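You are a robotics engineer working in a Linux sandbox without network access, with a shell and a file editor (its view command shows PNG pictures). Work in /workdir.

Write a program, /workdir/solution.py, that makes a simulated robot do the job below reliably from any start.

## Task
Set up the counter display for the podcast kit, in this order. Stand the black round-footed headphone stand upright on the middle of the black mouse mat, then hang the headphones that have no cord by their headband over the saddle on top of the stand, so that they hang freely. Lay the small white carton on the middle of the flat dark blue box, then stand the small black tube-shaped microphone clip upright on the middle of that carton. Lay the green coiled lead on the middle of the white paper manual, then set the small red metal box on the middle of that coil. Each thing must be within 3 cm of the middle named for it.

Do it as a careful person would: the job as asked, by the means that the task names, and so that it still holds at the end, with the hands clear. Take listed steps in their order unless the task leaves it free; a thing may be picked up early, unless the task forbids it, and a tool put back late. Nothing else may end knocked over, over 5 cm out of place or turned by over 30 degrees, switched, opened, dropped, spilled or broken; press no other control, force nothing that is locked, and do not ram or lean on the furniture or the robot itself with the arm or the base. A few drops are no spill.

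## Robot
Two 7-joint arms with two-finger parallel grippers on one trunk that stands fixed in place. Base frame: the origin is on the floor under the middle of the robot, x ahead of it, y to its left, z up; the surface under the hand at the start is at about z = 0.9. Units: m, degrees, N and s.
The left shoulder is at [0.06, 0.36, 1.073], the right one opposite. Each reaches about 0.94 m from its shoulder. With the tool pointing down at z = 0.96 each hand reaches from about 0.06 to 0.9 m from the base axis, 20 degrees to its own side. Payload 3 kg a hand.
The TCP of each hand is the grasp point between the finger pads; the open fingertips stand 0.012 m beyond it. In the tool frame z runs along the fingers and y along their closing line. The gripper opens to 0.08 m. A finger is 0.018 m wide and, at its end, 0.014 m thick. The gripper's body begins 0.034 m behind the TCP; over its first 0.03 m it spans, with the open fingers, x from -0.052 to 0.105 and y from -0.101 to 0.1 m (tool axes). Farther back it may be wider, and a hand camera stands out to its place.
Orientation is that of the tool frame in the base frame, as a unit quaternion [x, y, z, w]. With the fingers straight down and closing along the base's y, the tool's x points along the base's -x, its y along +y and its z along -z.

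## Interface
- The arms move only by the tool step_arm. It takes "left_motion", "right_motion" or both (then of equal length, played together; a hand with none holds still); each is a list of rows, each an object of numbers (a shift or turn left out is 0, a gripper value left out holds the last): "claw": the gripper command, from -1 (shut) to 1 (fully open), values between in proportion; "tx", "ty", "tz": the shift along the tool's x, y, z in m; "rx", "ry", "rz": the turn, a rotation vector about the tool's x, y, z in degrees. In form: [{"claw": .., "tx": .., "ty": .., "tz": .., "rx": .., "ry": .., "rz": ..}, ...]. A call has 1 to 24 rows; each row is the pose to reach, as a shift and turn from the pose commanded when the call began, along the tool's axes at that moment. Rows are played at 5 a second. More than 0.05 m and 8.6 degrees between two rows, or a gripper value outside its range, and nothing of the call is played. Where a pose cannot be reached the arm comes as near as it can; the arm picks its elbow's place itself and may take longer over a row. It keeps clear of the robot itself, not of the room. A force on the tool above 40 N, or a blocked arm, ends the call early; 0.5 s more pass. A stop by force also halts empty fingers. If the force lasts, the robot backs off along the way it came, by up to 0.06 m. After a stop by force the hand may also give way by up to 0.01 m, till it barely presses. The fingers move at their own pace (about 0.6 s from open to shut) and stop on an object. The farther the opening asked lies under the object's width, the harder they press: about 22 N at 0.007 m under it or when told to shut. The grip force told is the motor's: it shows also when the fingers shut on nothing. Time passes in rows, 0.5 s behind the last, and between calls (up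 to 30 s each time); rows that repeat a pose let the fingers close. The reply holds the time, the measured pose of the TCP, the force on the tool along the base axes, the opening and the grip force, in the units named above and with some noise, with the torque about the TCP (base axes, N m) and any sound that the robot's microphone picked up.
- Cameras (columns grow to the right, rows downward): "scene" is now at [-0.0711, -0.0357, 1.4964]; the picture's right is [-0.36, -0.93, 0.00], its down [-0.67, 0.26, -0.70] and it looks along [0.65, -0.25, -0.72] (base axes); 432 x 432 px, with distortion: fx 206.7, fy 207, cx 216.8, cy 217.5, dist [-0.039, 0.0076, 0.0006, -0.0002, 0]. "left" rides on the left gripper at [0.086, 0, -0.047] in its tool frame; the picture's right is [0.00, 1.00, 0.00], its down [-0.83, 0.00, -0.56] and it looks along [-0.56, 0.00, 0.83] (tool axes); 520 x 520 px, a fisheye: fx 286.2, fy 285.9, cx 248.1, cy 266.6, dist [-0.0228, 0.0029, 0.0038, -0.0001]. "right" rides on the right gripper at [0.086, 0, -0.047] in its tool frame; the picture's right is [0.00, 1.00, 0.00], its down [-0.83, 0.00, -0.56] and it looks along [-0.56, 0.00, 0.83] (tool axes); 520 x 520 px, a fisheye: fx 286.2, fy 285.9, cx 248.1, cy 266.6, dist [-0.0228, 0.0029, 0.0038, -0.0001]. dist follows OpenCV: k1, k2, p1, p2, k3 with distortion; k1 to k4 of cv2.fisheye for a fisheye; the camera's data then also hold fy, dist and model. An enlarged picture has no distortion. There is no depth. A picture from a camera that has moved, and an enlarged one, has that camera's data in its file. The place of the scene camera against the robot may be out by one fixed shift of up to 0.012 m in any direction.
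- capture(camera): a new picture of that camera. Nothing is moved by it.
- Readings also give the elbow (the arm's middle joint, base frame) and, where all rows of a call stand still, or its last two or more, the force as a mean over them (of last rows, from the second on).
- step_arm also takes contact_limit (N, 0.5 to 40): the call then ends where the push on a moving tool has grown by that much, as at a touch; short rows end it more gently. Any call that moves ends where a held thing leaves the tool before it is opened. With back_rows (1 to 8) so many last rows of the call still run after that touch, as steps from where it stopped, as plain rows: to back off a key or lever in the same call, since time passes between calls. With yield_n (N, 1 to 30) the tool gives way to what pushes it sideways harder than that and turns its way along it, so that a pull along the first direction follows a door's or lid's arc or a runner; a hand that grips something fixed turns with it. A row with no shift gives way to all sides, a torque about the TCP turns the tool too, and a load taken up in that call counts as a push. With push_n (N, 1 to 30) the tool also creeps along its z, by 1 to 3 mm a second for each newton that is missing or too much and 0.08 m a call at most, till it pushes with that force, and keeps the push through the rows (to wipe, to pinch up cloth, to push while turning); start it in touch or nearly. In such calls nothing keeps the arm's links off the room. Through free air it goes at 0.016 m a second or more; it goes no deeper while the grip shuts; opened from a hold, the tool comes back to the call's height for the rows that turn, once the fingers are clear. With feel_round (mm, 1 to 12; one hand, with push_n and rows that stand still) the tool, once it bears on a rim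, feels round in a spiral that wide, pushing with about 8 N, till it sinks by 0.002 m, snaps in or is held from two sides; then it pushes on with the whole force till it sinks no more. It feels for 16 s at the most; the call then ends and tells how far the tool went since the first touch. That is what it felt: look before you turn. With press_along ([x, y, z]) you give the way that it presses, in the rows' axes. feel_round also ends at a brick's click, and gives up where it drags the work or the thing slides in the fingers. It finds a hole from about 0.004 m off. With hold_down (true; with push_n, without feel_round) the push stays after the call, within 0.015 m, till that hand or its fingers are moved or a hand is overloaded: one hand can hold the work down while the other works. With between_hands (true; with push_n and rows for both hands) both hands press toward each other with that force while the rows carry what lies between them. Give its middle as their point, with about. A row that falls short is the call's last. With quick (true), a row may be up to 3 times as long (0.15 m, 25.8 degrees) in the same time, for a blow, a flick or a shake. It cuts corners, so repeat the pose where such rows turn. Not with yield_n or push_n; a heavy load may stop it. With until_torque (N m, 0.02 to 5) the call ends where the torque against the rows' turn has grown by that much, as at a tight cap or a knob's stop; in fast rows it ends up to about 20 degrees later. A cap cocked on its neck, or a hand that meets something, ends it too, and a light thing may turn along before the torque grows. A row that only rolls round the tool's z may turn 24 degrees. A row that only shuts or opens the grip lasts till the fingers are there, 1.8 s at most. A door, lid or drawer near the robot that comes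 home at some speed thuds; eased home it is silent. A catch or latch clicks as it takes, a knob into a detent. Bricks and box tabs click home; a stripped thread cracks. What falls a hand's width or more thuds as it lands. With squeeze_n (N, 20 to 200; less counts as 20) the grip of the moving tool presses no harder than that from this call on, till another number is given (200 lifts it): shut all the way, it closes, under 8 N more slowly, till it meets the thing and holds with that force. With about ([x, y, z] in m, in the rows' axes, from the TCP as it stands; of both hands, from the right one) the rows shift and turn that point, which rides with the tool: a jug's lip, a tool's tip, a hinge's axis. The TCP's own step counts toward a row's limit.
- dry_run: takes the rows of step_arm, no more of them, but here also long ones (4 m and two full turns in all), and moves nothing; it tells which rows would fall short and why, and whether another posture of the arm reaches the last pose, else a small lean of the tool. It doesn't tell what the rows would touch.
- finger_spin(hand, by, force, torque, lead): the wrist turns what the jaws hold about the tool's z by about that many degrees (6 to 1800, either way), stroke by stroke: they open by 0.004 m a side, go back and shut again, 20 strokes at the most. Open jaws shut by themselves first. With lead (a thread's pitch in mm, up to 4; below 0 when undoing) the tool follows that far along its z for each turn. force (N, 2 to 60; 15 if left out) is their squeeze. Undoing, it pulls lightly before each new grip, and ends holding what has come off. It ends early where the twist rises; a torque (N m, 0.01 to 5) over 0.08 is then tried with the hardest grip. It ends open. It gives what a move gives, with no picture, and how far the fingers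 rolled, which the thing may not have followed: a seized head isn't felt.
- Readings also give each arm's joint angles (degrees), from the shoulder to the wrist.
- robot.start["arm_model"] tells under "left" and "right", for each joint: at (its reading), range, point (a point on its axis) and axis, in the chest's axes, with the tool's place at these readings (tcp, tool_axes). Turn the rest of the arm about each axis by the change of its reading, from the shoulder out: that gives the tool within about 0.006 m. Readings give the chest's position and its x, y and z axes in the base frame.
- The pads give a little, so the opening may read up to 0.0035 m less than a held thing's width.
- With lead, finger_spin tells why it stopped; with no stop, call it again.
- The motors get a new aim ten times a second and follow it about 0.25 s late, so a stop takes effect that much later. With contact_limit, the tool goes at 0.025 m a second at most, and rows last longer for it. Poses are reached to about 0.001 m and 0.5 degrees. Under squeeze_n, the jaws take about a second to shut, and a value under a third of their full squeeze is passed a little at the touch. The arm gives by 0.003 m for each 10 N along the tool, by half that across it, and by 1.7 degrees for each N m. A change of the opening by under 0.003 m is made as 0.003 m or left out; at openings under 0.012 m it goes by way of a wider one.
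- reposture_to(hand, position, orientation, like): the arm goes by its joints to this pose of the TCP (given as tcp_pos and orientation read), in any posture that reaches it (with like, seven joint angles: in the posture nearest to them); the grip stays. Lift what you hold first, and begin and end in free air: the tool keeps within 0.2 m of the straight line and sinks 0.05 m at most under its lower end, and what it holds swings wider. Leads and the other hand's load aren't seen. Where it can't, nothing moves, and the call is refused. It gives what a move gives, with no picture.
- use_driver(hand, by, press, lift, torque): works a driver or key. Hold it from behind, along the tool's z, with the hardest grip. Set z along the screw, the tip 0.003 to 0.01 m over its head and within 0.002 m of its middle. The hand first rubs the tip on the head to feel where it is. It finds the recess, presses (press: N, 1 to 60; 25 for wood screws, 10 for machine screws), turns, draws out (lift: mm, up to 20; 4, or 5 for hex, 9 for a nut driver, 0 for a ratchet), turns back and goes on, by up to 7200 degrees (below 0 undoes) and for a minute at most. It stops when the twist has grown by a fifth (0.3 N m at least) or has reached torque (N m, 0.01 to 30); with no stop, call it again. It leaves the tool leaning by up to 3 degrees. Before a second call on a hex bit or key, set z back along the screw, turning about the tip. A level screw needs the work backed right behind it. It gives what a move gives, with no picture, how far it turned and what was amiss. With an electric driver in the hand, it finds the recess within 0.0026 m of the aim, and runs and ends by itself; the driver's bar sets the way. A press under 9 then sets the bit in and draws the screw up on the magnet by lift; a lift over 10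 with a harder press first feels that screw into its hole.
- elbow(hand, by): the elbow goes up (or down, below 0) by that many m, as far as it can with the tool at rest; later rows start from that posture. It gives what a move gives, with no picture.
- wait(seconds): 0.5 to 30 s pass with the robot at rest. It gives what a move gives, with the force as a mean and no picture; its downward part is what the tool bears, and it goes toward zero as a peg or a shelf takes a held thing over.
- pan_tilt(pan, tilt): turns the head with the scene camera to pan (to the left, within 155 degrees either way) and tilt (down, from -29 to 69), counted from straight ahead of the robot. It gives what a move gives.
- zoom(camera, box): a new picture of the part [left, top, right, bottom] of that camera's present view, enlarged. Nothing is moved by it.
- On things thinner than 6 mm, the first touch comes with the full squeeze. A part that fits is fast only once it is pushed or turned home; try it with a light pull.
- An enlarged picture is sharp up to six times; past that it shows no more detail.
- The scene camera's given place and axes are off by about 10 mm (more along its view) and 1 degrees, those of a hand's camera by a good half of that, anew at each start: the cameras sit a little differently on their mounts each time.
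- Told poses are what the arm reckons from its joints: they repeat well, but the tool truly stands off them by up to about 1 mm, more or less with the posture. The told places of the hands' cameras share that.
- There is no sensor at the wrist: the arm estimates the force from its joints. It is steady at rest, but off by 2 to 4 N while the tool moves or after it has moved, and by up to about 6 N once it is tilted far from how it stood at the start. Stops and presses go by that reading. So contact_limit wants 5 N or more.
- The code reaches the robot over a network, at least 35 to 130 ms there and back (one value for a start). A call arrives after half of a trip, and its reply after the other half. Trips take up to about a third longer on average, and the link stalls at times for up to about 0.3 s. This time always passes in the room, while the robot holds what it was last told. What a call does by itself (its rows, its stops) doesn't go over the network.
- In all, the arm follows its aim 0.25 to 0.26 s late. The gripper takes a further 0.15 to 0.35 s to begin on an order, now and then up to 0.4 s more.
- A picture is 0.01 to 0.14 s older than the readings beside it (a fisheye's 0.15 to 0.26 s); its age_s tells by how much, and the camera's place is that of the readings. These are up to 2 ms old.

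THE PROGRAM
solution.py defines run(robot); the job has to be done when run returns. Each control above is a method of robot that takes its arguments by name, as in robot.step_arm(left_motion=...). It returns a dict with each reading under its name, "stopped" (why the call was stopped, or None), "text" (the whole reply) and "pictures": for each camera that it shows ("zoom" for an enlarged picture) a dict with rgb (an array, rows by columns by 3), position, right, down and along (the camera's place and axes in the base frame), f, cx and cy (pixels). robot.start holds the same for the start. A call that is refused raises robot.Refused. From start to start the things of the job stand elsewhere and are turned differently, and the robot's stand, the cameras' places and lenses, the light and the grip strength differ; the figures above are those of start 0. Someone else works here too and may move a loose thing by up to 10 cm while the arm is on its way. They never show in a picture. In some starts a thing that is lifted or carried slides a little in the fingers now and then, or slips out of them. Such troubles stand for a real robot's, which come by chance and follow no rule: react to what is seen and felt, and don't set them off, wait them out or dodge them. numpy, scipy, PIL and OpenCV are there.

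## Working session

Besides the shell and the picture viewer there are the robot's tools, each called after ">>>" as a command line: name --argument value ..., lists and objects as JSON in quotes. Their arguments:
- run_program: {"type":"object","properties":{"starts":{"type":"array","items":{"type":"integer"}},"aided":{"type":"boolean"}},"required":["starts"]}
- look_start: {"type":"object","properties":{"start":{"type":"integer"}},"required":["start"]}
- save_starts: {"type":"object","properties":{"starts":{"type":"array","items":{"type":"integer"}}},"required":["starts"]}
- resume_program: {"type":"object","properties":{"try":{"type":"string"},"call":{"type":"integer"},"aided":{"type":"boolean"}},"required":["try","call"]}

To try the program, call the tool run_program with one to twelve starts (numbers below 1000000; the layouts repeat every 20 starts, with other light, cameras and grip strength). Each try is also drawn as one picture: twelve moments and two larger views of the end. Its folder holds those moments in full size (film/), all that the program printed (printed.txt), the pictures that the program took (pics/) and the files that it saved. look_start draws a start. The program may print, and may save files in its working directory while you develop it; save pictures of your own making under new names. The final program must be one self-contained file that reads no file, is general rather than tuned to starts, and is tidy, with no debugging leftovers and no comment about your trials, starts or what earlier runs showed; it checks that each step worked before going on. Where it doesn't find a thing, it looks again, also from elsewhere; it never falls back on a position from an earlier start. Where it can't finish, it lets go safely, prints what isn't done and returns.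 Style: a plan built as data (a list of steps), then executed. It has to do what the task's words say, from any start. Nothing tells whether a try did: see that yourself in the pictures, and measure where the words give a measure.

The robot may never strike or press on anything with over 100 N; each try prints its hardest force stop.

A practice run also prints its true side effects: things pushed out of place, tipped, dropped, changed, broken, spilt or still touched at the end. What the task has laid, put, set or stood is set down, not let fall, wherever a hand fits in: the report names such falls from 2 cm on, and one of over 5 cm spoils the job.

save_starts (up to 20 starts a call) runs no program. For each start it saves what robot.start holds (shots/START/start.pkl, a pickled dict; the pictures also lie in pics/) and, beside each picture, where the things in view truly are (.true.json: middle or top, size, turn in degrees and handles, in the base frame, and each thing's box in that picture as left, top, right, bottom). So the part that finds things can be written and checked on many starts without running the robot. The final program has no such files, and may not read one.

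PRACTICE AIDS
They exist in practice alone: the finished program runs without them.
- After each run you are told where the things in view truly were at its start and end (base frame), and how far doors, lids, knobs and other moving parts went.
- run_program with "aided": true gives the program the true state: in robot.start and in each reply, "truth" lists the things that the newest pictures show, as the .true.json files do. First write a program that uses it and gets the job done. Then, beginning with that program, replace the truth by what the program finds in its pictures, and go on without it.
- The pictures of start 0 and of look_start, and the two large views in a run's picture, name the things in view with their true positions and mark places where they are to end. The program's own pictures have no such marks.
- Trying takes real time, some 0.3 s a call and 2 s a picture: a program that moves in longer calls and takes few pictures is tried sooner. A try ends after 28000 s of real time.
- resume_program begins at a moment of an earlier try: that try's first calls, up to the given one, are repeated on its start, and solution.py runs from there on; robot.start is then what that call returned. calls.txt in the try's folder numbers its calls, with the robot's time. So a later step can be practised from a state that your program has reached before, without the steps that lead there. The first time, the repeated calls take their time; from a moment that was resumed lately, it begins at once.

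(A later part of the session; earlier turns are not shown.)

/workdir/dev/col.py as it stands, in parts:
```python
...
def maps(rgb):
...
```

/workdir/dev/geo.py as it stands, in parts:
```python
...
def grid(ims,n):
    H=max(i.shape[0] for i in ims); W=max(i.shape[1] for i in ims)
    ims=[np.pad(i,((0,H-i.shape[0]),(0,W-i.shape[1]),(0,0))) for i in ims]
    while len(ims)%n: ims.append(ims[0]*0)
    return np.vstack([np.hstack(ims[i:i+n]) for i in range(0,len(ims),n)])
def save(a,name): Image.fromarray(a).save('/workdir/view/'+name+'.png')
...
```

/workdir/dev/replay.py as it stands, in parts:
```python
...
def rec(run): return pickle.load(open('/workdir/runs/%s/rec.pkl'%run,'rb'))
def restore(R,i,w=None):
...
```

```bash
cd /workdir/dev; cat parts/p5_planner.py
```

```text
# ------------------------------------------------------------------------------------------------
# Planning
# ------------------------------------------------------------------------------------------------

HOVER = 0.055  # from the grip back to where the hand takes its close look
ABOVE = 0.07  # from there up to where the arm arrives and leaves
CLEAR = 0.022  # the height from which a thing is lowered onto its place
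FAR = 0.05  # gaps wider than this are all alike
EASY = 3.0  # a transfer that costs more is weighed against one in two stages
PARKS = {
    "left": [shift(0.38, y, 1.42) @ turn("z", -40) @ POINTING_DOWN for y in (0.32, 0.25, 0.18)],
    "right": [shift(0.38, -0.5, 1.42) @ turn("z", 40) @ POINTING_DOWN],
}


@dataclass(frozen=True)
class Step:
    """One thing onto the middle of another.

    height: of the thing's underside over its base's; turns: the turns against the base in which
    it may rest; entry: the level offset, in the base's axes, from which it has to come in;
    crosswise: the cost of resting across the base.
    """
    words: str
    thing: str
    base: str
    height: float
    turns: tuple = tuple(range(0, 360, 30))
    entry: tuple = (0, 0, 0)
    crosswise: float = 0.0


@dataclass
class Goal:
    """Where a thing is to rest, and the level offset from which it has to come in."""
    pose: np.ndarray
    entry: np.ndarray = field(default_factory=lambda: np.zeros(3))
    cost: float = 0.0


@dataclass
class Hold:
    """A hand on a thing: the grip, the tool's pose and the arm's posture."""
    hand: str
    grip: Grip
    tool: np.ndarray
    posture: np.ndarray
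    cost: float = 0.0


@dataclass
class Transfer:
    hold: Hold
    goal: Goal
    route: list
    cost: float


def crowding(gaps, comfortable=0.04):
    """A cost for narrow gaps; infinite for a touch."""
    return np.where(gaps < 0.003, np.inf, 4 * ramp(gaps, comfortable, 0) ** 2 + 2 * ramp(gaps, 0.009, 0.003))


def way_to(tools):
    """For tool poses at a grip: that pose, the one of the close look, and the one above it."""
    hovering = backed(tools, HOVER)
    return np.stack([tools, hovering, raised(hovering, ABOVE)], -3)


def sampled(route, step=0.03, turn_step=15):
    """Poses along a route at short intervals, without its first one."""
    poses = []
    for start, end in zip(route, route[1:]):
        distance, angle = gap(start, end)
        count = int(np.ceil(max(distance / step, angle / turn_step, 1e-6)))
        poses += [between(start, end, (i + 1) / count) for i in range(count)]
    return np.array(poses)


class Surroundings:
    """All that one arm has to keep clear of."""

    def __init__(self, world, other_arm, ignored=()):
        self.other_arm = other_arm
        self.obstacles = [(solid, world.corner, trust) for solid, trust in ROOM] + [(TRUNK, np.eye(4), 1)]
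        self.obstacles += [(thing.kind.solid, thing.pose, 1 if thing.kind.height > 0.01 else 3)
                           for thing in world.others(None) if thing not in ignored]

    def ball_gaps(self, centres):
        """The gap from each ball of an arm to the nearest obstacle."""
        radii = np.broadcast_to(ALL_RADII[:centres.shape[-2]], centres.shape[:-1]).ravel()
        points, gaps = centres.reshape(-1, 3), np.full(radii.shape, FAR)
        for solid, pose, trust in self.obstacles:
            distances = solid.distance(carry(inverse(pose), points), 0.06 + FAR)
            gaps = np.minimum(gaps, (distances - radii) * trust)
        near = length(points - self.other_arm.mean(0)) < 0.55
        between_arms = cdist(points[near], self.other_arm) - ALL_RADII
        gaps[near] = np.minimum(gaps[near], 0.6 * (between_arms.min(1) - radii[near]))
        return gaps.reshape(centres.shape[:-1])

    def arm_cost(self, arm, postures):
        """The crowding of an arm, without its hand, along sequences of postures."""
        gaps = self.ball_gaps(arm.balls(postures)[..., :len(ARM_RADII), :]).min(-2)
        costs = crowding(gaps, FAR)
        return 0.7 * costs.max(-1) + 0.15 * costs.sum(-1)

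    def gaps(self, solid, poses):
        """The gap from a solid at each of these poses to the nearest obstacle."""
        flat = poses.reshape(-1, 4, 4)
        result, centres = np.full(len(flat), FAR), carry(flat, solid.centre[None])[:, 0]
        for obstacle, pose, trust in self.obstacles:
            back = inverse(pose)
            near = obstacle.distance(carry(back, centres), 0) < solid.radius + FAR / trust
            if near.any():
                gaps = solid.gaps_to(obstacle, back @ flat[near], FAR / trust)
                result[near] = np.minimum(result[near], gaps * trust)
        return result.reshape(poses.shape[:-2])


class Planner:
    """Chooses hands, grips, postures and routes, by the world as it is known."""

    def __init__(self, world, figure):
        self.world, self.figure = world, figure
        self.random = np.random.default_rng(0)
        self.parks = dict(figure.postures)
        for hand in HANDS:
            self.parks[hand] = self.posture_at(hand, PARKS[hand])

    def surroundings(self, hand, *ignored):
        other = OTHER[hand]
        return Surroundings(self.world, self.figure.arms[other].balls(self.parks[other]), ignored)

    def posture_at(self, hand, targets):
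        """The best posture at one of the targets, the earlier ones preferred; None if there is none."""
        arm, targets = self.figure.arms[hand], np.array(targets)
        postures = arm.postures_for(targets)
        gaps = self.surroundings(hand).ball_gaps(arm.balls(postures))
        costs = (arm.strain(postures, targets[:, None]) + crowding(gaps, FAR).sum(-1) * 0.4
                 + 0.2 * np.arange(len(targets))[:, None])
        return postures.reshape(-1, 7)[costs.argmin()] if np.isfinite(costs.min()) else None

    def transit(self, hand, end):
        """Postures by which the empty arm goes to the posture `end`; None if there is no way."""
        arm, start = self.figure.arms[hand], self.figure.postures[hand]
        other = OTHER[hand]
        around = Surroundings(self.world, self.figure.arms[other].balls(self.figure.postures[other]))
        allowed = np.minimum(around.ball_gaps(arm.balls(np.array([start, end]))).min(0) - 0.004, 0.012)
        best, best_cost = None, np.inf
        for shares, count in (((), 1), ((0.5,), 40), ((0.1, 0.9), 60), ((0.25, 0.75), 150)):
            if best_cost < 1.5 + 0.5 * len(shares):
                break
            stops = [np.tile(start, (count, 1))]
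            stops += [self.detours(arm, start + (end - start) * share, count) for share in shares]
            stops = np.stack(stops + [np.tile(end, (count, 1))], 1)
            legs = np.diff(stops, axis=1)
            along = np.linspace(0, 1, 24 // legs.shape[1] + 2)[:, None]
            postures = (stops[:, :-1, None] + legs[:, :, None] * along).reshape(count, -1, 7)
            gaps = around.ball_gaps(arm.balls(postures))
            ends = np.minimum(gaps[:, 0], gaps[:, -1])
            squeeze = ramp(gaps.min(1), FAR, 0) ** 2 - ramp(ends, FAR, 0) ** 2
            costs = (6 * squeeze.max(-1) + 0.5 * len(shares)
                     + 0.5 * (length(legs[..., :6]).sum(-1) - length((end - start)[:6])))
            costs[(gaps < allowed).any((1, 2))] = np.inf
            if costs.min() < best_cost:
                best, best_cost = list(stops[costs.argmin(), 1:]), costs.min()
        return best

    def detours(self, arm, posture, count):
        """Postures near this one, with the hand higher, drawn in and the elbow swung at random."""
        tool = arm.pose(posture)
        inward = unit((arm.points[0] - tool[:3, 3]) * [1, 1, 0])
        offsets = (self.random.uniform(-0.03, 0.18, (count, 1)) * inward
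                   + self.random.normal(0, 0.03, (count, 3)))
        offsets[:, 2] = self.random.uniform(0, max(1.42 - tool[2, 3], 0.1), count)
        seeds = posture + self.random.normal(0, 0.35, (count, 1)) * [1, 0, -1, 0, 0, 0, 0]
        postures = arm.toward(seeds, moved(np.tile(tool, (count, 1, 1)), offsets), 4, 0.01)
        return np.clip(postures, *(arm.limits + [0.1, -0.1]).T)

    @contextlib.contextmanager
    def imagining(self, poses):
        """Has things stand at these poses for the time being."""
        real = {thing: thing.pose for thing in poses}
        try:
            for thing, pose in poses.items():
                thing.pose = pose
            yield
        finally:
            for thing, pose in real.items():
                thing.pose = pose

    def goals(self, step, later=()):
        """The poses in which the step may end, the best first, with an eye to the later steps."""
        thing, base = self.world.things[step.thing], self.world.things[step.base]
        around, entry = self.surroundings("left", thing, base), base.pose[:3, :3] @ step.entry
        goals = []
        for yaw in step.turns:
            pose = base.pose @ shift(0, 0, step.height) @ turn("z", yaw)
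            poses = np.array([raised(pose, 0.006), moved(raised(pose, CLEAR), entry)])
            cost = (min(crowding(around.gaps(thing.kind.solid, poses).min(), 0.025), 20)
                    + step.crosswise * np.sin(np.radians(yaw)) ** 2
                    + 12 * (length(entry) - unit(thing.pose[:3, 3] - pose[:3, 3]) @ entry))
            with self.imagining({thing: pose}):
                goals.append(Goal(pose, entry, cost + self.hindrance(thing, later)))
        return sorted(goals, key=lambda goal: goal.cost)

    def hindrance(self, thing, later):
        """How much the thing, where it stands, is in the way of the later steps."""
        cost, stacked = 0.0, {}
        if later and later[0].base == thing.name:
            goal = self.goals(later[0])[0]
            cost, stacked, later = goal.cost, {self.world.things[later[0].thing]: goal.pose}, later[1:]
        with self.imagining(stacked):
            for other in (self.world.things[step.thing] for step in later):
                if length((other.pose - thing.pose)[:2, 3]) < 0.28:
                    cost += self.grips(other, enough=1)[2].min(initial=6)
        return cost

    def grips(self, thing, enough=40):
        """Grips on the thing where it lies, the tool's ways to them, and their costs."""
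        options = []
        for grip in thing.kind.grips:
            lean = 180 - tilt(thing.pose @ grip.tool)
            if lean < 53:
                options.append((grip.cost + (lean / 40) ** 2, grip))
        around, grips, ways, costs = self.surroundings("left", thing), [], [], []
        for cost, grip in sorted(options, key=lambda option: option[0]):
            if len(costs) >= enough and cost > sorted(costs)[enough - 1] + (enough > 1):
                break
            if fits(grip, thing.kind):
                way = way_to(thing.pose @ grip.tool)
                cost += crowding(around.gaps(hand_solid(grip.opening), way).min(), 0.03)
                if np.isfinite(cost):
                    grips.append(grip), ways.append(way), costs.append(cost)
        return grips, np.array(ways), np.array(costs)

    def holds(self, thing, hands=HANDS):
        """The ways to take the thing where it lies, the best first."""
        grips, ways, costs = self.grips(thing)
        result = []
        for hand in hands if grips else ():
            arm = self.figure.arms[hand]
            postures = [arm.postures_for(ways[:, 0])]
            for i in (1, 2):
                postures.append(arm.toward(postures[-1], ways[:, i, None], 4))
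            postures = np.stack(postures, 2)
            totals = costs[:, None] + arm.strain(postures, ways[:, None]).max(-1)
            reached = np.isfinite(totals)
            totals[reached] += self.surroundings(hand, thing).arm_cost(arm, postures[reached])
            result += [Hold(hand, grips[i], ways[i, 0], postures[i, j, 0], totals[i, j])
                       for i, j in np.argwhere(np.isfinite(totals))
                       if totals[i, j] < totals[i].min() + 1.5]
        return sorted(result, key=lambda hold: hold.cost)

    def transfer(self, thing, base, goals, holds=None):
        """The best way to bring the thing to one of the goals on its base; None if there is none."""
        holds = self.holds(thing) if holds is None else holds
        options = []
        for hand in HANDS:
            options += self.pairings(thing, base, [hold for hold in holds if hold.hand == hand], goals)
        best = None
        for cost, hold, goal in sorted(options, key=lambda option: option[0])[:10]:
            route, extra = self.route(thing, hold, goal, best.cost - cost - 0.3 if best else 12)
            if route:
                best = Transfer(hold, goal, route, cost + extra)
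        return best

    def staging(self, step, then=None):
        """The best transfer to a free spot from which the step can be done, now or with things
        standing as they will `then`. Its cost is that of both stages."""
        thing, base = self.world.things[step.thing], self.world.things[step.base]
        holds, goals, rest = self.holds(thing), [], thing.kind.steady
        spins = range(0, 360, max(thing.kind.symmetry, 30)) if rest is UPRIGHT else [0]
        yaws = heading(thing.pose) + thing.kind.yaws(rest, 90)[:2 if rest is UPRIGHT else 4]
        for spot in self.spots(thing, base, holds, then or {}) if holds else ():
            for yaw in yaws:
                pose = shift(*spot) @ turn("z", yaw) @ rest
                with self.imagining({**(then or {}), thing: pose}):
                    second = self.transfer(thing, base, self.goals(step))
                if second:
                    goals += [Goal(pose @ turn("z", spin), cost=second.cost) for spin in spins]
            if len({goal.cost for goal in goals if goal.cost < 1.5}) >= 2:
                break
        return self.transfer(thing, None, goals, holds) if goals else None

    def spots(self, thing, base, holds, then, count=5):
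        """Free spots on the counter that lie well between the thing and its base."""
        xs, ys = (np.arange(low, high, 0.025) for low, high in self.world.bounds(0.11))
        spots = np.stack(np.meshgrid(xs, ys, [COUNTER_TOP]), -1).reshape(-1, 3)
        costs = length(spots - thing.pose[:3, 3]) + length(spots - base.pose[:3, 3]) / 2
        needed = length(carry(thing.kind.steady, thing.kind.solid.corners)[:, :2]).max()
        for other in self.world.others(thing):
            for pose in (other.pose, then.get(other, other.pose)):
                room = cdist(spots[:, :2], carry(pose, other.kind.solid.skin)[:, :2]).min(1)
                room[other.kind.solid.distance(carry(inverse(pose), spots)) < 0.02] = 0
                costs += np.where(room < needed + 0.015, np.inf,
                                  ramp(room, needed + 0.04 + 0.8 * other.kind.height, needed))
        shoulders = {hand: arm.points[0, :2] for hand, arm in self.figure.arms.items()}
        stretch = {hand: 3 * ramp(length(spots[:, :2] - shoulder), 0.68, 0.85)
                   + ramp(length(spots[:, :2] - shoulder), 0.4, 0.25) for hand, shoulder in shoulders.items()}
        nearer = min(HANDS, key=lambda hand: length(base.pose[:2, 3] - shoulders[hand]))
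        costs += stretch[holds[0].hand] + stretch[nearer]
        for _ in range(count):
            if np.isfinite(costs.min()):
                spot = spots[costs.argmin()]
                costs[length(spots - spot) < 0.08] = np.inf
                yield spot

    def early_move(self, steps):
        """A later step's thing that the steps before it would hem in, and a transfer that frees it."""
        then = {}
        for i, step in enumerate(steps):
            thing = self.world.things[step.thing]
            with self.imagining(then):
                holds = self.holds(thing) if i else []
                goal = self.goals(step, steps[i + 1:])[0]
            cost_then = holds[0].cost if holds else np.inf
            if i and cost_then > EASY:
                holds = self.holds(thing)
                transfer = self.staging(step, then) if holds and holds[0].cost < cost_then - 2 else None
                if transfer:
                    return thing, transfer
            then[thing] = goal.pose
        return None

    def pairings(self, thing, base, holds, goals):
        """Costs of those pairs of one hand's holds and goals that the arm can join."""
        if not holds:
            return []
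        hand = holds[0].hand
        arm, around = self.figure.arms[hand], self.surroundings(hand, thing, base)
        starts = np.array([hold.tool for hold in holds])[:, None]
        places = np.array([goal.pose for goal in goals]) @ (inverse(thing.pose) @ starts)
        wrists = places[..., :3, 3] - 0.207 * places[..., :3, 2]
        stretch = length(wrists - arm.points[0])
        costs = (np.array([hold.cost for hold in holds])[:, None] + [goal.cost for goal in goals]
                 + 0.8 * gap(starts, places)[1] / 180)
        guesses = np.where((stretch < 0.81) & (places[..., 2, 2] < 0.1),
                           costs + 1.5 * ramp(stretch, 0.74, 0.81), np.inf)
        order = np.argsort(guesses, axis=None)[:min(np.isfinite(guesses).sum(), 500)]
        which, where = np.unravel_index(order, costs.shape)
        if not len(order):
            return []
        starts, places, costs = starts[which, 0], places[which, where], costs[which, where]
        postures = np.array([holds[i].posture for i in which])
        for share in np.linspace(0, 1, 9)[1:]:
            postures = arm.toward(postures, between(starts, places, share), 1 if share < 1 else 3, 1e-3)
        ways = way_to(places)
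        postures = arm.toward(np.repeat(postures[:, None], 3, 1), ways, 3)
        costs = costs + arm.strain(postures, ways).max(-1)
        reached = np.flatnonzero(np.isfinite(costs))
        costs[reached] += around.arm_cost(arm, postures[reached])
        result = []
        for k in np.argsort(costs)[:min(np.isfinite(costs).sum(), 120)]:
            if len(result) >= 10 and costs[k] > sorted(option[0] for option in result)[9]:
                break
            hold = holds[which[k]]
            solid = hand_solid(hold.grip.opening)
            cost = costs[k] + crowding(around.gaps(solid, ways[k]).min(), 0.03)
            if base and solid.gaps_to(base.kind.solid, inverse(base.pose) @ raised(ways[k], 0.008), 0.01).min() < 0:
                continue
            if np.isfinite(cost):
                result.append((cost, hold, goals[where[k]]))
        return result

    def route(self, thing, hold, goal, bound):
        """The lowest clear route of the tool from the hold to the goal's entry, and its cost,
        if there is one that costs less than the bound."""
        arm, around = self.figure.arms[hold.hand], self.surroundings(hold.hand, thing)
        in_hand = inverse(hold.tool) @ thing.pose
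        over = raised(goal.pose, CLEAR) @ inverse(in_hand)
        entry = moved(over, goal.entry)
        way = (entry - hold.tool)[:3, 3] * [1, 1, 0]
        sideways = unit(np.cross(way, [0, 0, 1]))
        options = sorted(((7 * height + 4 * abs(side) + 0.2 * (share > 0.5), height, side, share)
                          for height in (0.03, 0.05, 0.075, 0.1, 0.13, 0.17, 0.21, 0.27)
                          for side in (0, -0.07, 0.07, -0.14, 0.14, -0.21, 0.21)
                          for share in ((0.5, 0.25) if side == 0 else (0.5,))))

        def narrowness(tools):
            cost = crowding(around.gaps(thing.kind.solid, tools @ in_hand).min(), 0.03)
            if np.isfinite(cost):
                cost += 0.5 * crowding(around.gaps(hand_solid(hold.grip.width), tools).min())
            return cost

        best, least = None, narrowness(entry[None])
        for cost, height, side, share in options:
            if cost + least > bound - (0.2 if best else 0):
                break
            lifted = raised(hold.tool, height)
            end = raised(entry, max(lifted[2, 3] - entry[2, 3], 0))
            middle = moved(between(lifted, end, share), side * sideways)
            middle[2, 3] = lifted[2, 3] if share == 0.5 else end[2, 3]
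            nearest_edge = min(self.world.front + 0.15, thing.middle()[0], (entry @ in_hand)[0, 3])
            cost += 20 * max(nearest_edge - thing.kind.middle(middle @ in_hand)[0], 0)
            tools = sampled([lifted, lifted, middle, end, entry])
            if cost + narrowness(tools[2::4]) > bound:
                continue
            cost += narrowness(tools)
            if cost < bound:
                postures = [hold.posture]
                for tool in tools:
                    postures.append(arm.toward(postures[-1], tool, 2))
                postures = np.array(postures[1:])
                cost += 0.5 * (arm.strain(postures, tools).max() + around.arm_cost(arm, postures))
            if cost < bound:
                best, bound = [lifted, middle, end, entry], cost
        return best, bound


def fits(grip, kind):
    """Whether the open hand comes down to this grip without touching the thing."""
    if grip.fits is None:
        tools = np.array([backed(grip.tool, distance) for distance in (0, 0.012, 0.025)])
        grip.fits = hand_solid(grip.opening).gaps_to(kind.solid, tools, 0.01).min() > 0.0025
    return grip.fits


def shun(grip, kind):
    """Makes a grip that has failed, and those much like it, dearer."""
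    for other in kind.grips:
        distance, angle = gap(other.tool, grip.tool)
        if distance < 0.003 and angle < 20:
            other.cost += 0.7
```

```bash
cd /workdir/dev; cat parts/p7_worker.py parts/p8_plan.py; cat debug.py mk.py lg sm
```

```text
# ------------------------------------------------------------------------------------------------
# Doing the work
# ------------------------------------------------------------------------------------------------

TRIES = 9  # transfers begun for one step, at the most
CENTRED = 0.015  # a thing that is farther from its place is set down anew
ALLOWED = 0.027  # the same for one that bears another, or that has had all its tries
OVERSHOOT = 0.012  # how far below its expected place a thing is lowered in search of a touch


class Worker:
    """Carries out steps, and checks each of them."""

    def __init__(self, robot):
        self.body = Body(robot)
        self.figure, self.eyes = self.body.figure, Eyes(self.body)
        self.world = self.planner = None

    # Looking about

    def survey(self):
        """Finds the counter and the things, from where the hands start and from further places."""
        eyes = self.eyes
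        views = [eyes.view_of(self.body.robot.start["pictures"][camera], camera) for camera in CAMERAS]
        jaws = eyes.jaws_in(views)

        def add_view(hand):
            views.extend(eyes.look(hand))
            jaws.extend(eyes.jaws_in(views[-1:]))

        with contextlib.suppress(Trouble):
            self.body.follow("right", LOOKOUTS["right"])
        add_view("right")
        eyes.find_counter(views, jaws)
        self.world, self.planner = eyes.world, Planner(eyes.world, self.figure)
        for hand, places in (("right", PARKS), ("left", LOOKOUTS), ("left", PARKS)):
            with contextlib.suppress(Trouble):
                self.go(hand, self.planner.posture_at(hand, places[hand]))
                add_view(hand)
        views.extend(eyes.look("scene"))
        eyes.find_all(views, jaws)
        self.find_lost(views)

    def review(self):
        """Brings all things up to date by all cameras, with the hands out of the way."""
        self.clear_hands()
        views = self.eyes.look(*CAMERAS)
        for thing in self.world.others(None):
            self.eyes.follow(thing, views, SURE)
        self.find_lost(views)

    def find_lost(self, views):
        """Looks for the lost things in these views, and for the unclear ones from further places."""
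        lost = [thing for thing in self.world.things.values() if thing.lost]
        unclear = [thing for thing in lost if self.eyes.locate(thing, views) < PLAIN]
        for thing in unclear:
            thing.lost, more = True, list(views)
            for hand, lookouts in self.lookouts_for(thing) if thing.misses < 2 else ():
                with contextlib.suppress(Trouble):
                    self.park(OTHER[hand])
                    self.go(hand, self.planner.posture_at(hand, lookouts))
                    more += self.eyes.look(hand)
                if self.eyes.locate(thing, more) > LIKELY:
                    break
            else:
                thing.misses += 1

    def lookouts_for(self, thing):
        """Hands, each with poses to look from: at the thing's last place, then all over the counter."""
        places = [(self.world.front + 0.33, y) for y in (-0.65, -0.3, 0.1, 0.45)]
        if thing.pose is not None:
            places.insert(0, thing.middle()[:2])
        return [("left" if y > -0.1 else "right",
                 [shift(x, y, z) @ turn("z", yaw) @ shift(-0.1) @ POINTING_DOWN
                  for z in (1.22, 1.32) for yaw in (0, -40, 40)]) for x, y in places]

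    # Moving an empty arm

    def go(self, hand, posture):
        way = None if posture is None else self.planner.transit(hand, posture)
        if way is None:
            raise Trouble(f"the {hand} arm has no clear way")
        for stop in way:
            self.body.reposture(hand, stop)

    def park(self, hand):
        """Takes an arm out of the way; where that fails, once more from a little higher up."""
        park = self.planner.parks[hand]
        if np.abs(self.figure.postures[hand] - park).max() > np.radians(15):
            try:
                self.go(hand, park)
            except Trouble:
                self.body.follow(hand, [raised(self.figure.tools[hand], ABOVE)])
                self.go(hand, park)

    def clear_hands(self):
        for hand in HANDS:
            with contextlib.suppress(Trouble):
                self.park(hand)

    # Working through the plan

    def offset(self, step):
        """How far the step's thing is from its place; infinite if it does not rest on its base."""
        thing, base = self.world.things[step.thing], self.world.things[step.base]
        if thing.lost or base.lost or thing.held_by:
            return np.inf
        place = inverse(base.pose) @ thing.pose
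        rests = tilt(place) < 15 and abs(place[2, 3] - step.height) < 0.01 and tilt(base.pose) < 15
        return length(place[:2, 3]) if rests else np.inf

    def pending(self, plan, tries):
        """The steps that are still to be done and can be, in their order."""
        steps, unfit = [], {name for name, thing in self.world.things.items() if thing.lost}
        for step in plan:
            bears = any(later.base == step.thing and np.isfinite(self.offset(later)) for later in plan)
            if self.offset(step) < (ALLOWED if bears or tries[step] >= TRIES else CENTRED):
                continue
            if bears or tries[step] >= TRIES or unfit & {step.thing, step.base}:
                unfit.add(step.thing)
            else:
                steps.append(step)
        return steps

    def execute(self, plan):
        """Makes one transfer after another, each followed by a review, until nothing is pending."""
        tries = dict.fromkeys(plan, 0)
        while steps := self.pending(plan, tries):
            tries[steps[0]] += 1
            try:
                self.transfer(*self.choose(steps))
            except Trouble as trouble:
                print(f"{steps[0].words}: {trouble}")
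            self.review()

    def choose(self, steps):
        """The next thing to move, its base (None for the counter) and the transfer."""
        step = steps[0]
        thing, base = self.world.things[step.thing], self.world.things[step.base]
        early = self.planner.early_move(steps)
        if early:
            return early[0], None, early[1]
        goals = self.planner.goals(step, steps[1:])
        direct = self.planner.transfer(thing, base, goals)
        cost = direct.cost - goals[0].cost if direct else np.inf
        staged = self.planner.staging(step) if cost > EASY else None
        if staged and staged.cost + (1 if thing.kind.steady is UPRIGHT else 3) < cost:
            return thing, None, staged
        if direct is None:
            raise Trouble(f"no way to move the {thing.name}")
        return thing, base, direct

    def transfer(self, thing, base, transfer):
        """Takes a thing and sets it down on its base; puts it back where that cannot be done."""
        hold, planned = transfer.hold, transfer.goal
        anchor = np.eye(4) if base is None else inverse(base.pose)

        def goal():
            change = anchor if base is None else base.pose @ anchor
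            return Goal(change @ planned.pose, change[:3, :3] @ planned.entry)

        self.approach(thing, hold)
        origin = thing.pose
        self.take(thing, hold)
        try:
            self.deliver(thing, base, transfer, goal)
            self.release(thing, hold.grip.opening, goal().pose)
        finally:
            if thing.held_by:
                self.put_back(thing, hold.grip, origin)

    # Taking

    def aim(self, thing, hold, demanded):
        """The tool's pose at the grip, by a close look at the thing; and the view taken."""
        views = self.eyes.look(hold.hand)
        self.eyes.follow(thing, views, demanded)
        tool = min((thing.pose @ turn("z", spin) @ hold.grip.tool
                    for spin in range(0, 360, thing.kind.symmetry)), key=lambda tool: gap(tool, hold.tool)[1])
        distance, angle = gap(tool, hold.tool)
        if thing.lost or distance > 0.015 or angle > 12:
            raise Trouble(f"{thing.name} not where it was")
        return tool, views

    def approach(self, thing, hold):
        """Brings the open hand round the thing, correcting its aim by each look on the way."""
        hand, arm = hold.hand, self.figure.arms[hold.hand]
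        self.park(OTHER[hand])
        posture = hold.posture
        for tool in way_to(hold.tool)[1:]:
            posture = arm.toward(posture, tool, 4)
        self.go(hand, posture)
        tool, views = self.aim(thing, hold, LIKELY)
        self.eyes.check_others(thing, views)
        try:
            self.body.follow(hand, [backed(tool, HOVER)], hold.grip.opening)
            tool, _ = self.aim(thing, hold, LIKELY)
            self.body.follow(hand, [backed(tool, HOVER - 0.012)])
            if self.body.feel(hand, tool, 0.005):
                if gap(self.figure.tools[hand], tool)[0] > 0.006:
                    shun(hold.grip, thing.kind)
                    raise Trouble(f"the fingers met something on their way to the {thing.name}")
                self.body.follow(hand, [backed(self.figure.tools[hand], 0.002)])
            distance, angle = gap(self.aim(thing, hold, GONE)[0], self.figure.tools[hand])
            if distance > 0.01 or angle > 10:
                raise Trouble(f"{thing.name} not between the fingers")
        except Trouble:
            self.body.follow(hand, way_to(tool)[1:])
            raise

    def take(self, thing, hold):
        hand = hold.hand
        self.body.set_jaws(hand, 0)
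        tool = self.figure.tools[hand]
        if abs(self.figure.widths[hand] - hold.grip.width) > 0.006:
            shun(hold.grip, thing.kind)
            self.body.set_jaws(hand, hold.grip.opening)
            self.body.follow(hand, way_to(tool)[1:])
            raise Trouble(f"the fingers did not close on the {thing.name} as they should")
        nominals = [inverse(hold.grip.tool) @ turn("z", spin) for spin in range(0, 360, thing.kind.symmetry)]
        nominal = min(nominals, key=lambda in_hand: gap(tool @ in_hand, thing.pose)[1])
        slid = (inverse(tool) @ thing.pose - nominal)[:3, 3] * [1, 0, 1]
        thing.held_by, thing.pose = hand, tool @ moved(nominal, slid)

    # Carrying and setting down

    @contextlib.contextmanager
    def holding(self, thing):
        """Has a held thing go with the hand, and checks by the fingers that it is still held."""
        hand = thing.held_by
        in_hand, width = inverse(self.figure.tools[hand]) @ thing.pose, self.figure.widths[hand]
        try:
            yield hand
        except Trouble:
            self.body.call("wait", seconds=1)
            raise
        finally:
            thing.pose = self.figure.tools[hand] @ in_hand
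            if abs(self.figure.widths[hand] - width) > min(0.007, width / 2):
                self.let_go(thing)
                raise Trouble(f"{thing.name} slipped in the fingers")

    def carry(self, thing, route, step=0.03):
        with self.holding(thing) as hand:
            self.body.follow(hand, route, step=step)

    def route_to(self, thing, grip, goal):
        hand = thing.held_by
        hold = Hold(hand, grip, self.figure.tools[hand], self.figure.postures[hand])
        return self.planner.route(thing, hold, goal, 30)[0]

    def tool_for(self, thing, pose):
        """The tool's pose that brings the held thing to this pose."""
        return pose @ inverse(thing.pose) @ self.figure.tools[thing.held_by]

    def watch(self, thing, base):
        """Looks whether the held thing has slid, and whether its base is still in its place."""
        views = self.eyes.look(thing.held_by)
        self.eyes.follow_held(thing, views)
        if base:
            self.eyes.follow(base, views, LIKELY)
            if base.lost:
                self.eyes.locate(base, self.eyes.look(*CAMERAS))
            if base.lost:
                raise Trouble(f"{base.name} not where it was")

    def deliver(self, thing, base, transfer, goal):
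        """Carries the held thing to its goal and lowers it until it rests there."""
        spare_route = transfer.route
        for _ in range(4):
            aimed = goal()
            route, spare_route = self.route_to(thing, transfer.hold.grip, aimed) or spare_route, None
            if route is None:
                raise Trouble(f"no clear way for the {thing.name}")
            self.carry(thing, route)
            self.watch(thing, base)
            if aimed.entry.any() and gap(goal().pose, aimed.pose)[0] < 0.015:
                over = self.tool_for(thing, raised(goal().pose, CLEAR))
                self.carry(thing, [moved(over, goal().entry), over], step=0.015)
                self.watch(thing, base)
            if gap(goal().pose, aimed.pose)[0] < 0.015 and self.lower(thing, goal().pose):
                return
        raise Trouble(f"{thing.name} not coming to rest on the place meant")

    def lower(self, thing, pose):
        """Lowers the held thing until it touches; tells whether that was at the height of the pose."""
        self.carry(thing, [self.tool_for(thing, raised(pose, CLEAR - 0.006))])
        with self.holding(thing) as hand:
            touched = self.body.feel(hand, self.tool_for(thing, raised(pose, -OVERSHOOT)), 0.002)
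        return touched and thing.pose[2, 3] < pose[2, 3] + 0.014

    def release(self, thing, opening, seat):
        """Opens the hand and draws it away from the thing."""
        hand = thing.held_by
        self.body.set_jaws(hand, opening)
        thing.held_by, thing.seat, thing.alarms = None, seat, 0
        thing.pose = thing.seated()
        self.body.follow(hand, way_to(self.figure.tools[hand])[1:], step=0.03)

    def put_back(self, thing, grip, origin):
        """Sets a held thing down where it was taken from, or else where it is."""
        with contextlib.suppress(Trouble):
            route = self.route_to(thing, grip, Goal(raised(origin, 0.02)))
            if route:
                self.carry(thing, route)
        if thing.held_by:
            self.let_go(thing)

    def let_go(self, thing):
        """Sets down whatever the fingers still have of the thing, and draws the hand away."""
        hand = thing.held_by
        thing.held_by, thing.lost, thing.alarms = None, True, 0
        if self.figure.widths[hand] > 0.003:
            lowest = carry(thing.pose, thing.kind.solid.corners)[:, 2].min()
            self.body.feel(hand, raised(self.figure.tools[hand], COUNTER_TOP - OVERSHOOT - lowest), 0.004)
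            self.body.set_jaws(hand, min(self.figure.widths[hand] + 0.02, FULL_OPENING))
        self.body.follow(hand, way_to(self.figure.tools[hand])[1:], step=0.03)
# ------------------------------------------------------------------------------------------------
# The job
# ------------------------------------------------------------------------------------------------

PLAN = [
    Step("stand the headphone stand on the mouse mat", "stand", "mat", height=0.003),
    Step("hang the headphones over the stand's saddle", "headphones", "stand", height=0.022,
         turns=(0, 180), entry=(0, -0.075, 0)),
    Step("lay the carton on the blue box", "carton", "blue box", height=0.05, crosswise=0.6),
    Step("stand the microphone clip on the carton", "clip", "carton", height=0.06),
    Step("lay the coiled lead on the manual", "coil", "manual", height=0.008),
    Step("set the red box on the coil", "red box", "coil", height=0.028, turns=(25, 155, 205, 335)),
]


def run(robot):
    worker = Worker(robot)
    try:
        worker.survey()
        worker.execute(PLAN)
        worker.clear_hands()
    except Trouble as trouble:
        print("stopped:", trouble)
    for step in PLAN:
        done = worker.world is not None and worker.offset(step) < ALLOWED
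        print("done:" if done else "NOT DONE:", step.words)


# ---------------- development logging ----------------
import pickle, time
_NAMES={'blue box':'adapter box','red box':'direct box','coil':'coiled lead','manual':'manual','carton':'microphone carton','headphones':'spare headphones','mat':'mouse mat','stand':'headphone stand','clip':'microphone clip'}
_D={'truth':{}, 'clock':0,'frames':[],'worker':None,'n':0,'calls':[]}
_print=print
def _log(*a):
    with open('log.txt','a') as f: _print('[%5.1f #%d]'%(_D['clock'],_D['n']),*a,file=f)
def print(*a):
    _log('PRINT',*a)
    if not str(a[0]).startswith('done'): _print(*a)
def _err(t,pose=None):
    pose=t.pose if pose is None else pose
    e=_D['truth'].get(_NAMES.get(t.name))
    if pose is None: return 'none'
    s='at %s y%d t%d'%(np.round(t.kind.middle(pose),3),heading(pose),tilt(pose))
    if e is None: return s
    d=(t.kind.middle(pose)-np.array(e['centre']))*1000
    a=(heading(pose)-e['yaw']+t.kind.symmetry/2)%t.kind.symmetry-t.kind.symmetry/2
    return s+' ERR %d %d %d a%d (tilt %s)'%(*np.round(d),round(a),e.get('tilt'))
def _wrap(cls,name,after=None,before=None):
    f=getattr(cls,name)
    def g(self,*a,**k):
        t=time.process_time(); b=before(self,*a,**k) if before else None
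        r=f(self,*a,**k)
        if after: after(self,r,b,time.process_time()-t,*a,**k)
        return r
    setattr(cls,name,g)
def _state():
    w=_D['worker']; F=w.figure; W=w.eyes.world
    return dict(tools=dict(F.tools),postures=dict(F.postures),widths=dict(F.widths),mounts={k:v.copy() for k,v in w.eyes.mounts.items()},
        corner=(W.front,W.right) if W else None,things={n:(t.pose,t.seat,t.held_by,t.lost) for n,t in W.things.items()} if W else {},truth=dict(_D['truth']),clock=_D['clock'],n=_D['n'])
def _call(self,r,b,dt,control,**k):
    _D['clock']=r.get('clock',_D['clock']); _D['n']+=1
    if control=='capture':
        if 'truth' in r: _D['truth']={t['name']:t for t in r['truth']}
        c=k['camera']; _D['frames'].append(dict(_state(),camera=c,picture=r['pictures'][c])); _log('capture',c,'frame',len(_D['frames'])-1)
        return
    h=k.get('hand') or ('left' if 'left_motion' in k else 'right')
    _D['calls'].append((control,k,{a:v for a,v in r.items() if a not in('pictures','truth')}))
    ex=''
    if control=='reposture_to': ex=' dq %.0f'%np.abs(np.array(k['like'])-r[h+'_joint angles']).max()
    if control=='step_arm': ex=' rows %d%s'%(len(k[h+'_motion']),' guard' if 'contact_limit' in k else '')
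    snd=[l for l in r['text'].split('\n') if 'sound' in l.lower() or 'thud' in l.lower()]
    _log(control,h[0]+ex,np.round(r[h+'_tcp_pos'],3),'w',r[h+'_width'],'g',r[h+'_grip_force'],'F',r[h+'_ft_force'],r['stopped'] or '',*snd)
_wrap(Body,'call',_call)
def _follow(self,r,b,dt,t,views,demanded):
    q=self.vision.quality(t,t.pose,views,0.003); d=gap(b,t.pose)
    if len(views)==1 or t.lost or q[0]<0.85 or d[0]>0.004:
        _log('  follow',t.name,'LOST' if t.lost else '','q %.2f n %d'%q,'moved %.0f mm %.0f'%(d[0]*1000,d[1]),_err(t))
_wrap(Eyes,'follow',_follow,lambda self,t,*a,**k:t.pose)
_wrap(Eyes,'locate',lambda self,r,b,dt,t,views:_log('  LOCATE',t.name,'LOST' if t.lost else '','q %.2f v %d'%(r,len(views)),_err(t),'%.1fs'%dt))
_wrap(Eyes,'follow_held',lambda self,r,b,dt,t,views:_log('  held',t.name,'q %.2f n %d'%self.vision.quality(t,t.pose,views),'moved %.0f mm %.0f'%(gap(b,t.pose)[0]*1000,gap(b,t.pose)[1]),_err(t)),lambda self,t,*a,**k:t.pose)
_wrap(Eyes,'seek',lambda self,r,b,dt,t,views,reach:_log('  seek',t.name,reach,'q %.2f n %d'%(r.quality,r.tested),_err(t,r.pose) if r.pose is not None else '','%.1fs'%dt))
def _all(self,r,b,dt,views,jaws):
    _log('corner',self.world.front,self.world.right,'%.1fs'%dt,{k:np.r_[v[:3]*1000,np.degrees(v[3:])].round(1).tolist() for k,v in self.mounts.items()})
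    for t in self.world.things.values(): _log('  ',t.name,'LOST' if t.lost else 'q %.2f n %d '%self.vision.quality(t,t.pose,views)+_err(t))
_wrap(Eyes,'find_all',_all)
_wrap(Worker,'choose',lambda self,r,b,dt,steps:_log('CHOOSE',r[0].name,'->',r[1].name if r[1] else 'counter',r[2].hold.hand,'cost %.1f/%.1f lean %d h %d'%(r[2].hold.cost,r[2].cost,180-tilt(r[2].hold.tool),100*(r[2].route[0][2,3]-r[2].hold.tool[2,3])+.5),'%.1fs'%dt))
_wrap(Worker,'review',lambda self,r,b,dt:(_log('REVIEWED',' '.join('%.0f'%(1000*self.offset(s)) for s in PLAN),'%.1fs'%dt),_dump()))
_wrap(Worker,'survey',before=lambda self:_D.update(worker=self))
_wrap(Worker,'lower',lambda self,r,b,dt,t,pose,*a:_log('  lowered',r,'dz %.1f'%((t.pose[2,3]-pose[2,3])*1000)))
def _dump():
    pickle.dump(dict(frames=_D['frames'],calls=_D['calls'],start=_D['start']),open('rec.pkl','wb'))
_run=run
def run(robot):
    _D['start']=dict(robot.start)
    if 'truth' in robot.start: _D['truth']={t['name']:t for t in robot.start['truth']}
    try: _run(robot)
    finally: _dump()
_DROP={}
_carry=Worker.carry
def _carry2(self,thing,route,**k):
    if thing.name in _DROP and len(route)>2:
        share=_DROP.pop(thing.name); hand=thing.held_by
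        tools=sampled(route); n=min(int(share*len(tools)),len(tools)-1)
        _carry(self,thing,[route[0]]+([route[1]] if share>0.55 else [])+([tools[n]] if n else []))
        with self.holding(thing):
            _log('PRACTICE DROP',thing.name)
            self.body.set_jaws(hand,min(self.figure.widths[hand]+0.02,0.08)); self.body.follow(hand,[raised(self.figure.tools[hand],0.02)]); self.body.set_jaws(hand,0)
    return _carry(self,thing,route,**k)
Worker.carry=_carry2
_RESUME=None; _ONLY=None
_run2=run
class _Proxy:
    def __init__(s,r,start): s._r=r; s.start=start
    def __getattr__(s,n): return getattr(s._r,n)
def run(robot):
    if _RESUME:
        R=pickle.load(open('/workdir/runs/%s/rec.pkl'%_RESUME[0],'rb')); f=R['frames'][_RESUME[1]]
        robot=_Proxy(robot,{**R['start'],**robot.start})
        def survey(w):
            _D['worker']=w; w.figure.read(w.body.call('wait',seconds=0.5))
            for c,m in f['mounts'].items(): w.eyes.mounts[c][:]=m
            w.world=w.eyes.world=World(*f['corner']); w.eyes.vision=Vision(w.world); w.planner=Planner(w.world,w.figure)
            for n,(p,s,h,l) in f['things'].items():
                t=w.world.things[n]; t.pose,t.seat,t.held_by,t.lost=p,s,h,l
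            w.review()
        Worker.survey=survey
    if _ONLY:
        PLAN[:]=[s for s in PLAN if s.thing in _ONLY]
    _run2(robot)
import sys,build
s=build.source()
if 'final' not in sys.argv:
    s+=open('/workdir/dev/debug.py').read()
    for a in sys.argv[1:]: s+=a+'\n'
compile(s,'solution.py','exec'); open('/workdir/solution.py','w').write(s); print(len(s.split('\n')),'lines')
#!/bin/bash
# lg RUN from to : compact log between call numbers
awk -v a=$2 -v b=$3 '{match($0,/#[0-9]+/); n=substr($0,RSTART+1,RLENGTH-1)+0; if(n>=a && n<=b) print}' /workdir/runs/$1/log.txt | sed -E 's/^\[ *[0-9.]+ (#[0-9]+)\]/\1/; s/ +/ /g; s/; the command.*//; s/ [0-9.]+s$//; s/stopped in row ([0-9]+) \((left|right) hand\): /STOP\1 /; s/the force on the tool changed.*/touch/; s/step_arm/step/; s/reposture_to/repo/' | awk '/capture/{printf "{%s %s} ",$3,$5; next} {print}' | cut -c1-200
#!/bin/bash
# sm RUN... : key lines
for r in "$@"; do echo "== $r"; /workdir/dev/lg $r 0 9999 | sed -E 's/\{[a-z]+ [0-9]+\} //g' | grep -E 'CHOOSE|LOST|LOCATE|PRINT [^d]|DROP|left the tool|passed its|lowered False|held .* moved [1-9]|q 0\.[0-7]' | grep -v 'seek' | cut -c1-150; /workdir/dev/lg $r 0 9999 | grep REVIEWED | tail -1; done
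```

```bash
cd /workdir/dev; cat t_q.py show.py replay.py; ls ../runs | tail -22; python t_q.py "blue box,red box"
```

```text
from replay import *
import sys,glob
names=sys.argv[1].split(','); rows={n:[] for n in names}
rng=np.random.default_rng(0)
for run in sorted(glob.glob('/workdir/runs/01[4-9]*/rec.pkl')+glob.glob('/workdir/runs/009*/rec.pkl')):
    run=run.split('/')[3]; R=rec(run)
    for i,f in enumerate(R['frames']):
        if i<5 or f['camera']=='scene': continue
        for n in names:
            e=f['truth'].get(NAMES[n]); p=f['things'][n][0]
            if e is None or p is None or abs(e['tilt'])>3 or np.linalg.norm(np.array(e['centre'])-f['picture']['position'])>0.3: continue
            w,v=restore(R,i); t=w.world.things[n]; V=w.eyes.vision
            tp=shift(*e['centre'])@turn('z',e['yaw'])@shift(*-t.kind.solid.centre)
            if np.linalg.norm(t.middle()-e['centre'])>0.012: continue
            st=moved(tp,np.r_[rng.normal(0,.003,2),0])@turn('z',rng.normal(0,2))
            s=V.sighting(t,st,[v],0.004,leeway(0.3))
            if s.tested<25: continue
            rows[n].append((run,i,s.quality,s.tested,1000*length((t.kind.middle(s.pose)-e['centre'])[:2]),abs((heading(s.pose)-e['yaw']+90)%180-90),f['things'][n][2]))
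for n,r in rows.items():
    a=np.array([x[2:6] for x in r]); print(n,len(r),'q',np.percentile(a[:,0],[0,5,25,50]).round(2),'err',np.percentile(a[:,2],[50,90,97,100]).round(1),'yaw',np.percentile(a[:,3],[50,90,100]).round(1))
    for x in sorted(r,key=lambda x:x[2])[:3]+sorted(r,key=lambda x:-x[4])[:3]: print('   ',x[0],x[1],np.round(x[2:6],2),x[6])
from replay import *
import sys
ims=[]
for a in sys.argv[1:]:
    run,ids=a.split(':'); R=rec(run)
    for i in map(int,ids.split(',')):
        w,v=restore(R,i); im=overlay(S,w.eyes.vision,v,scale=1 if len(sys.argv)>9 else 1)
        im=cv2.resize(im,(520,520)); cv2.putText(im,'%s %d'%(run,i),(5,20),0,0.6,(255,255,0),1); ims.append(im)
save(grid(ims,min(3,len(ims))),'a')
from common import *
S=build.module('p8')
from sol import *
class FakeRobot:
    class Refused(Exception): pass
    def __init__(s,start): s.start=start
def rec(run): return pickle.load(open('/workdir/runs/%s/rec.pkl'%run,'rb'))
def restore(R,i,w=None):
    f=R['frames'][i]
    w=w or Worker(FakeRobot(R['start'])); F=w.figure
    F.tools.update(f['tools']); F.postures.update(f['postures']); F.widths.update(f['widths'])
    for c,m in f['mounts'].items(): w.eyes.mounts[c][:]=m
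    if f['corner']:
        if w.world is None:
            w.world=w.eyes.world=World(*f['corner']); w.eyes.vision=Vision(w.world); w.planner=Planner(w.world,F)
        for n,(p,s,h,l) in f['things'].items():
            t=w.world.things[n]; t.pose,t.seat,t.held_by,t.lost=p,s,h,l
    return w,w.eyes.view_of(f['picture'],f['camera'])
def views_of(R,ids):
    w=None; vs=[]
    for i in ids: w,v=restore(R,i,w); vs.append(v)
    return w,vs
def terr(R,i,t,pose):
    e=R['frames'][i]['truth'].get(NAMES.get(t.name))
    s='%s y%d t%d'%(np.round(t.kind.middle(pose),3),heading(pose),tilt(pose))
    return s+(' ERR %s yaw %s tilt %s'%(np.round((t.kind.middle(pose)-e['centre'])*1000),e['yaw'],e['tilt']) if e else '')
007_start0
008_start0
009_start0
009_start1
009_start4
009_start9
010_start4
011_start4
012_start4
013_start4
014_start11
014_start2
014_start3
014_start5
014_start6
014_start8
015_start16
016_start6
017_start14
017_start16
017_start17
017_start3
blue box 64 q [0.23 0.58 0.76 0.86] err [ 2.7 12.6 16.2 22. ] yaw [ 0.5  2.9 15.3]
    014_start2 68 [ 0.23 48.    8.54  0.62] None
    017_start17 7 [ 0.38 37.   12.51  8.87] None
    017_start3 47 [ 0.43 41.    4.55  0.26] None
    014_start2 29 [ 0.66 35.8  22.03 15.28] None
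    014_start6 44 [ 0.7  51.   19.56  0.04] None
    017_start3 46 [ 0.89 61.   15.79  3.17] None
red box 97 q [0.59 0.74 0.85 0.91] err [1.4 2.4 3.4 7.3] yaw [0.3 1.  3.5]
    014_start6 46 [ 0.59 34.    0.38  2.13] right
    014_start2 69 [ 0.62 32.    1.57  1.  ] right
    017_start14 50 [ 0.65 46.    1.3   0.14] None
    009_start0 20 [ 0.79 29.    7.3   3.53] None
    016_start6 31 [ 0.86 30.    4.46  1.04] None
    016_start6 14 [ 0.83 25.    3.86  1.8 ] None
```

```bash
cd /workdir/dev; cat > t_b.py <<'E'
from replay import *
ims=[]
for run,i in (('014_start2',68),('017_start17',7),('017_start3',46),('014_start6',44)):
    R=rec(run); w,v=restore(R,i); t=w.world.things['blue box']
    im=v.picture['rgb'].copy()
    m=np.uint8(np.dstack([v.maps['blue'],v.maps['slate'],v.maps['white']])*255)
    ims+= [cv2.resize(im,(400,400)),cv2.resize(m,(400,400))]
save(grid(ims,4),'a')
E
python t_b.py
```

```text
(no output)
```

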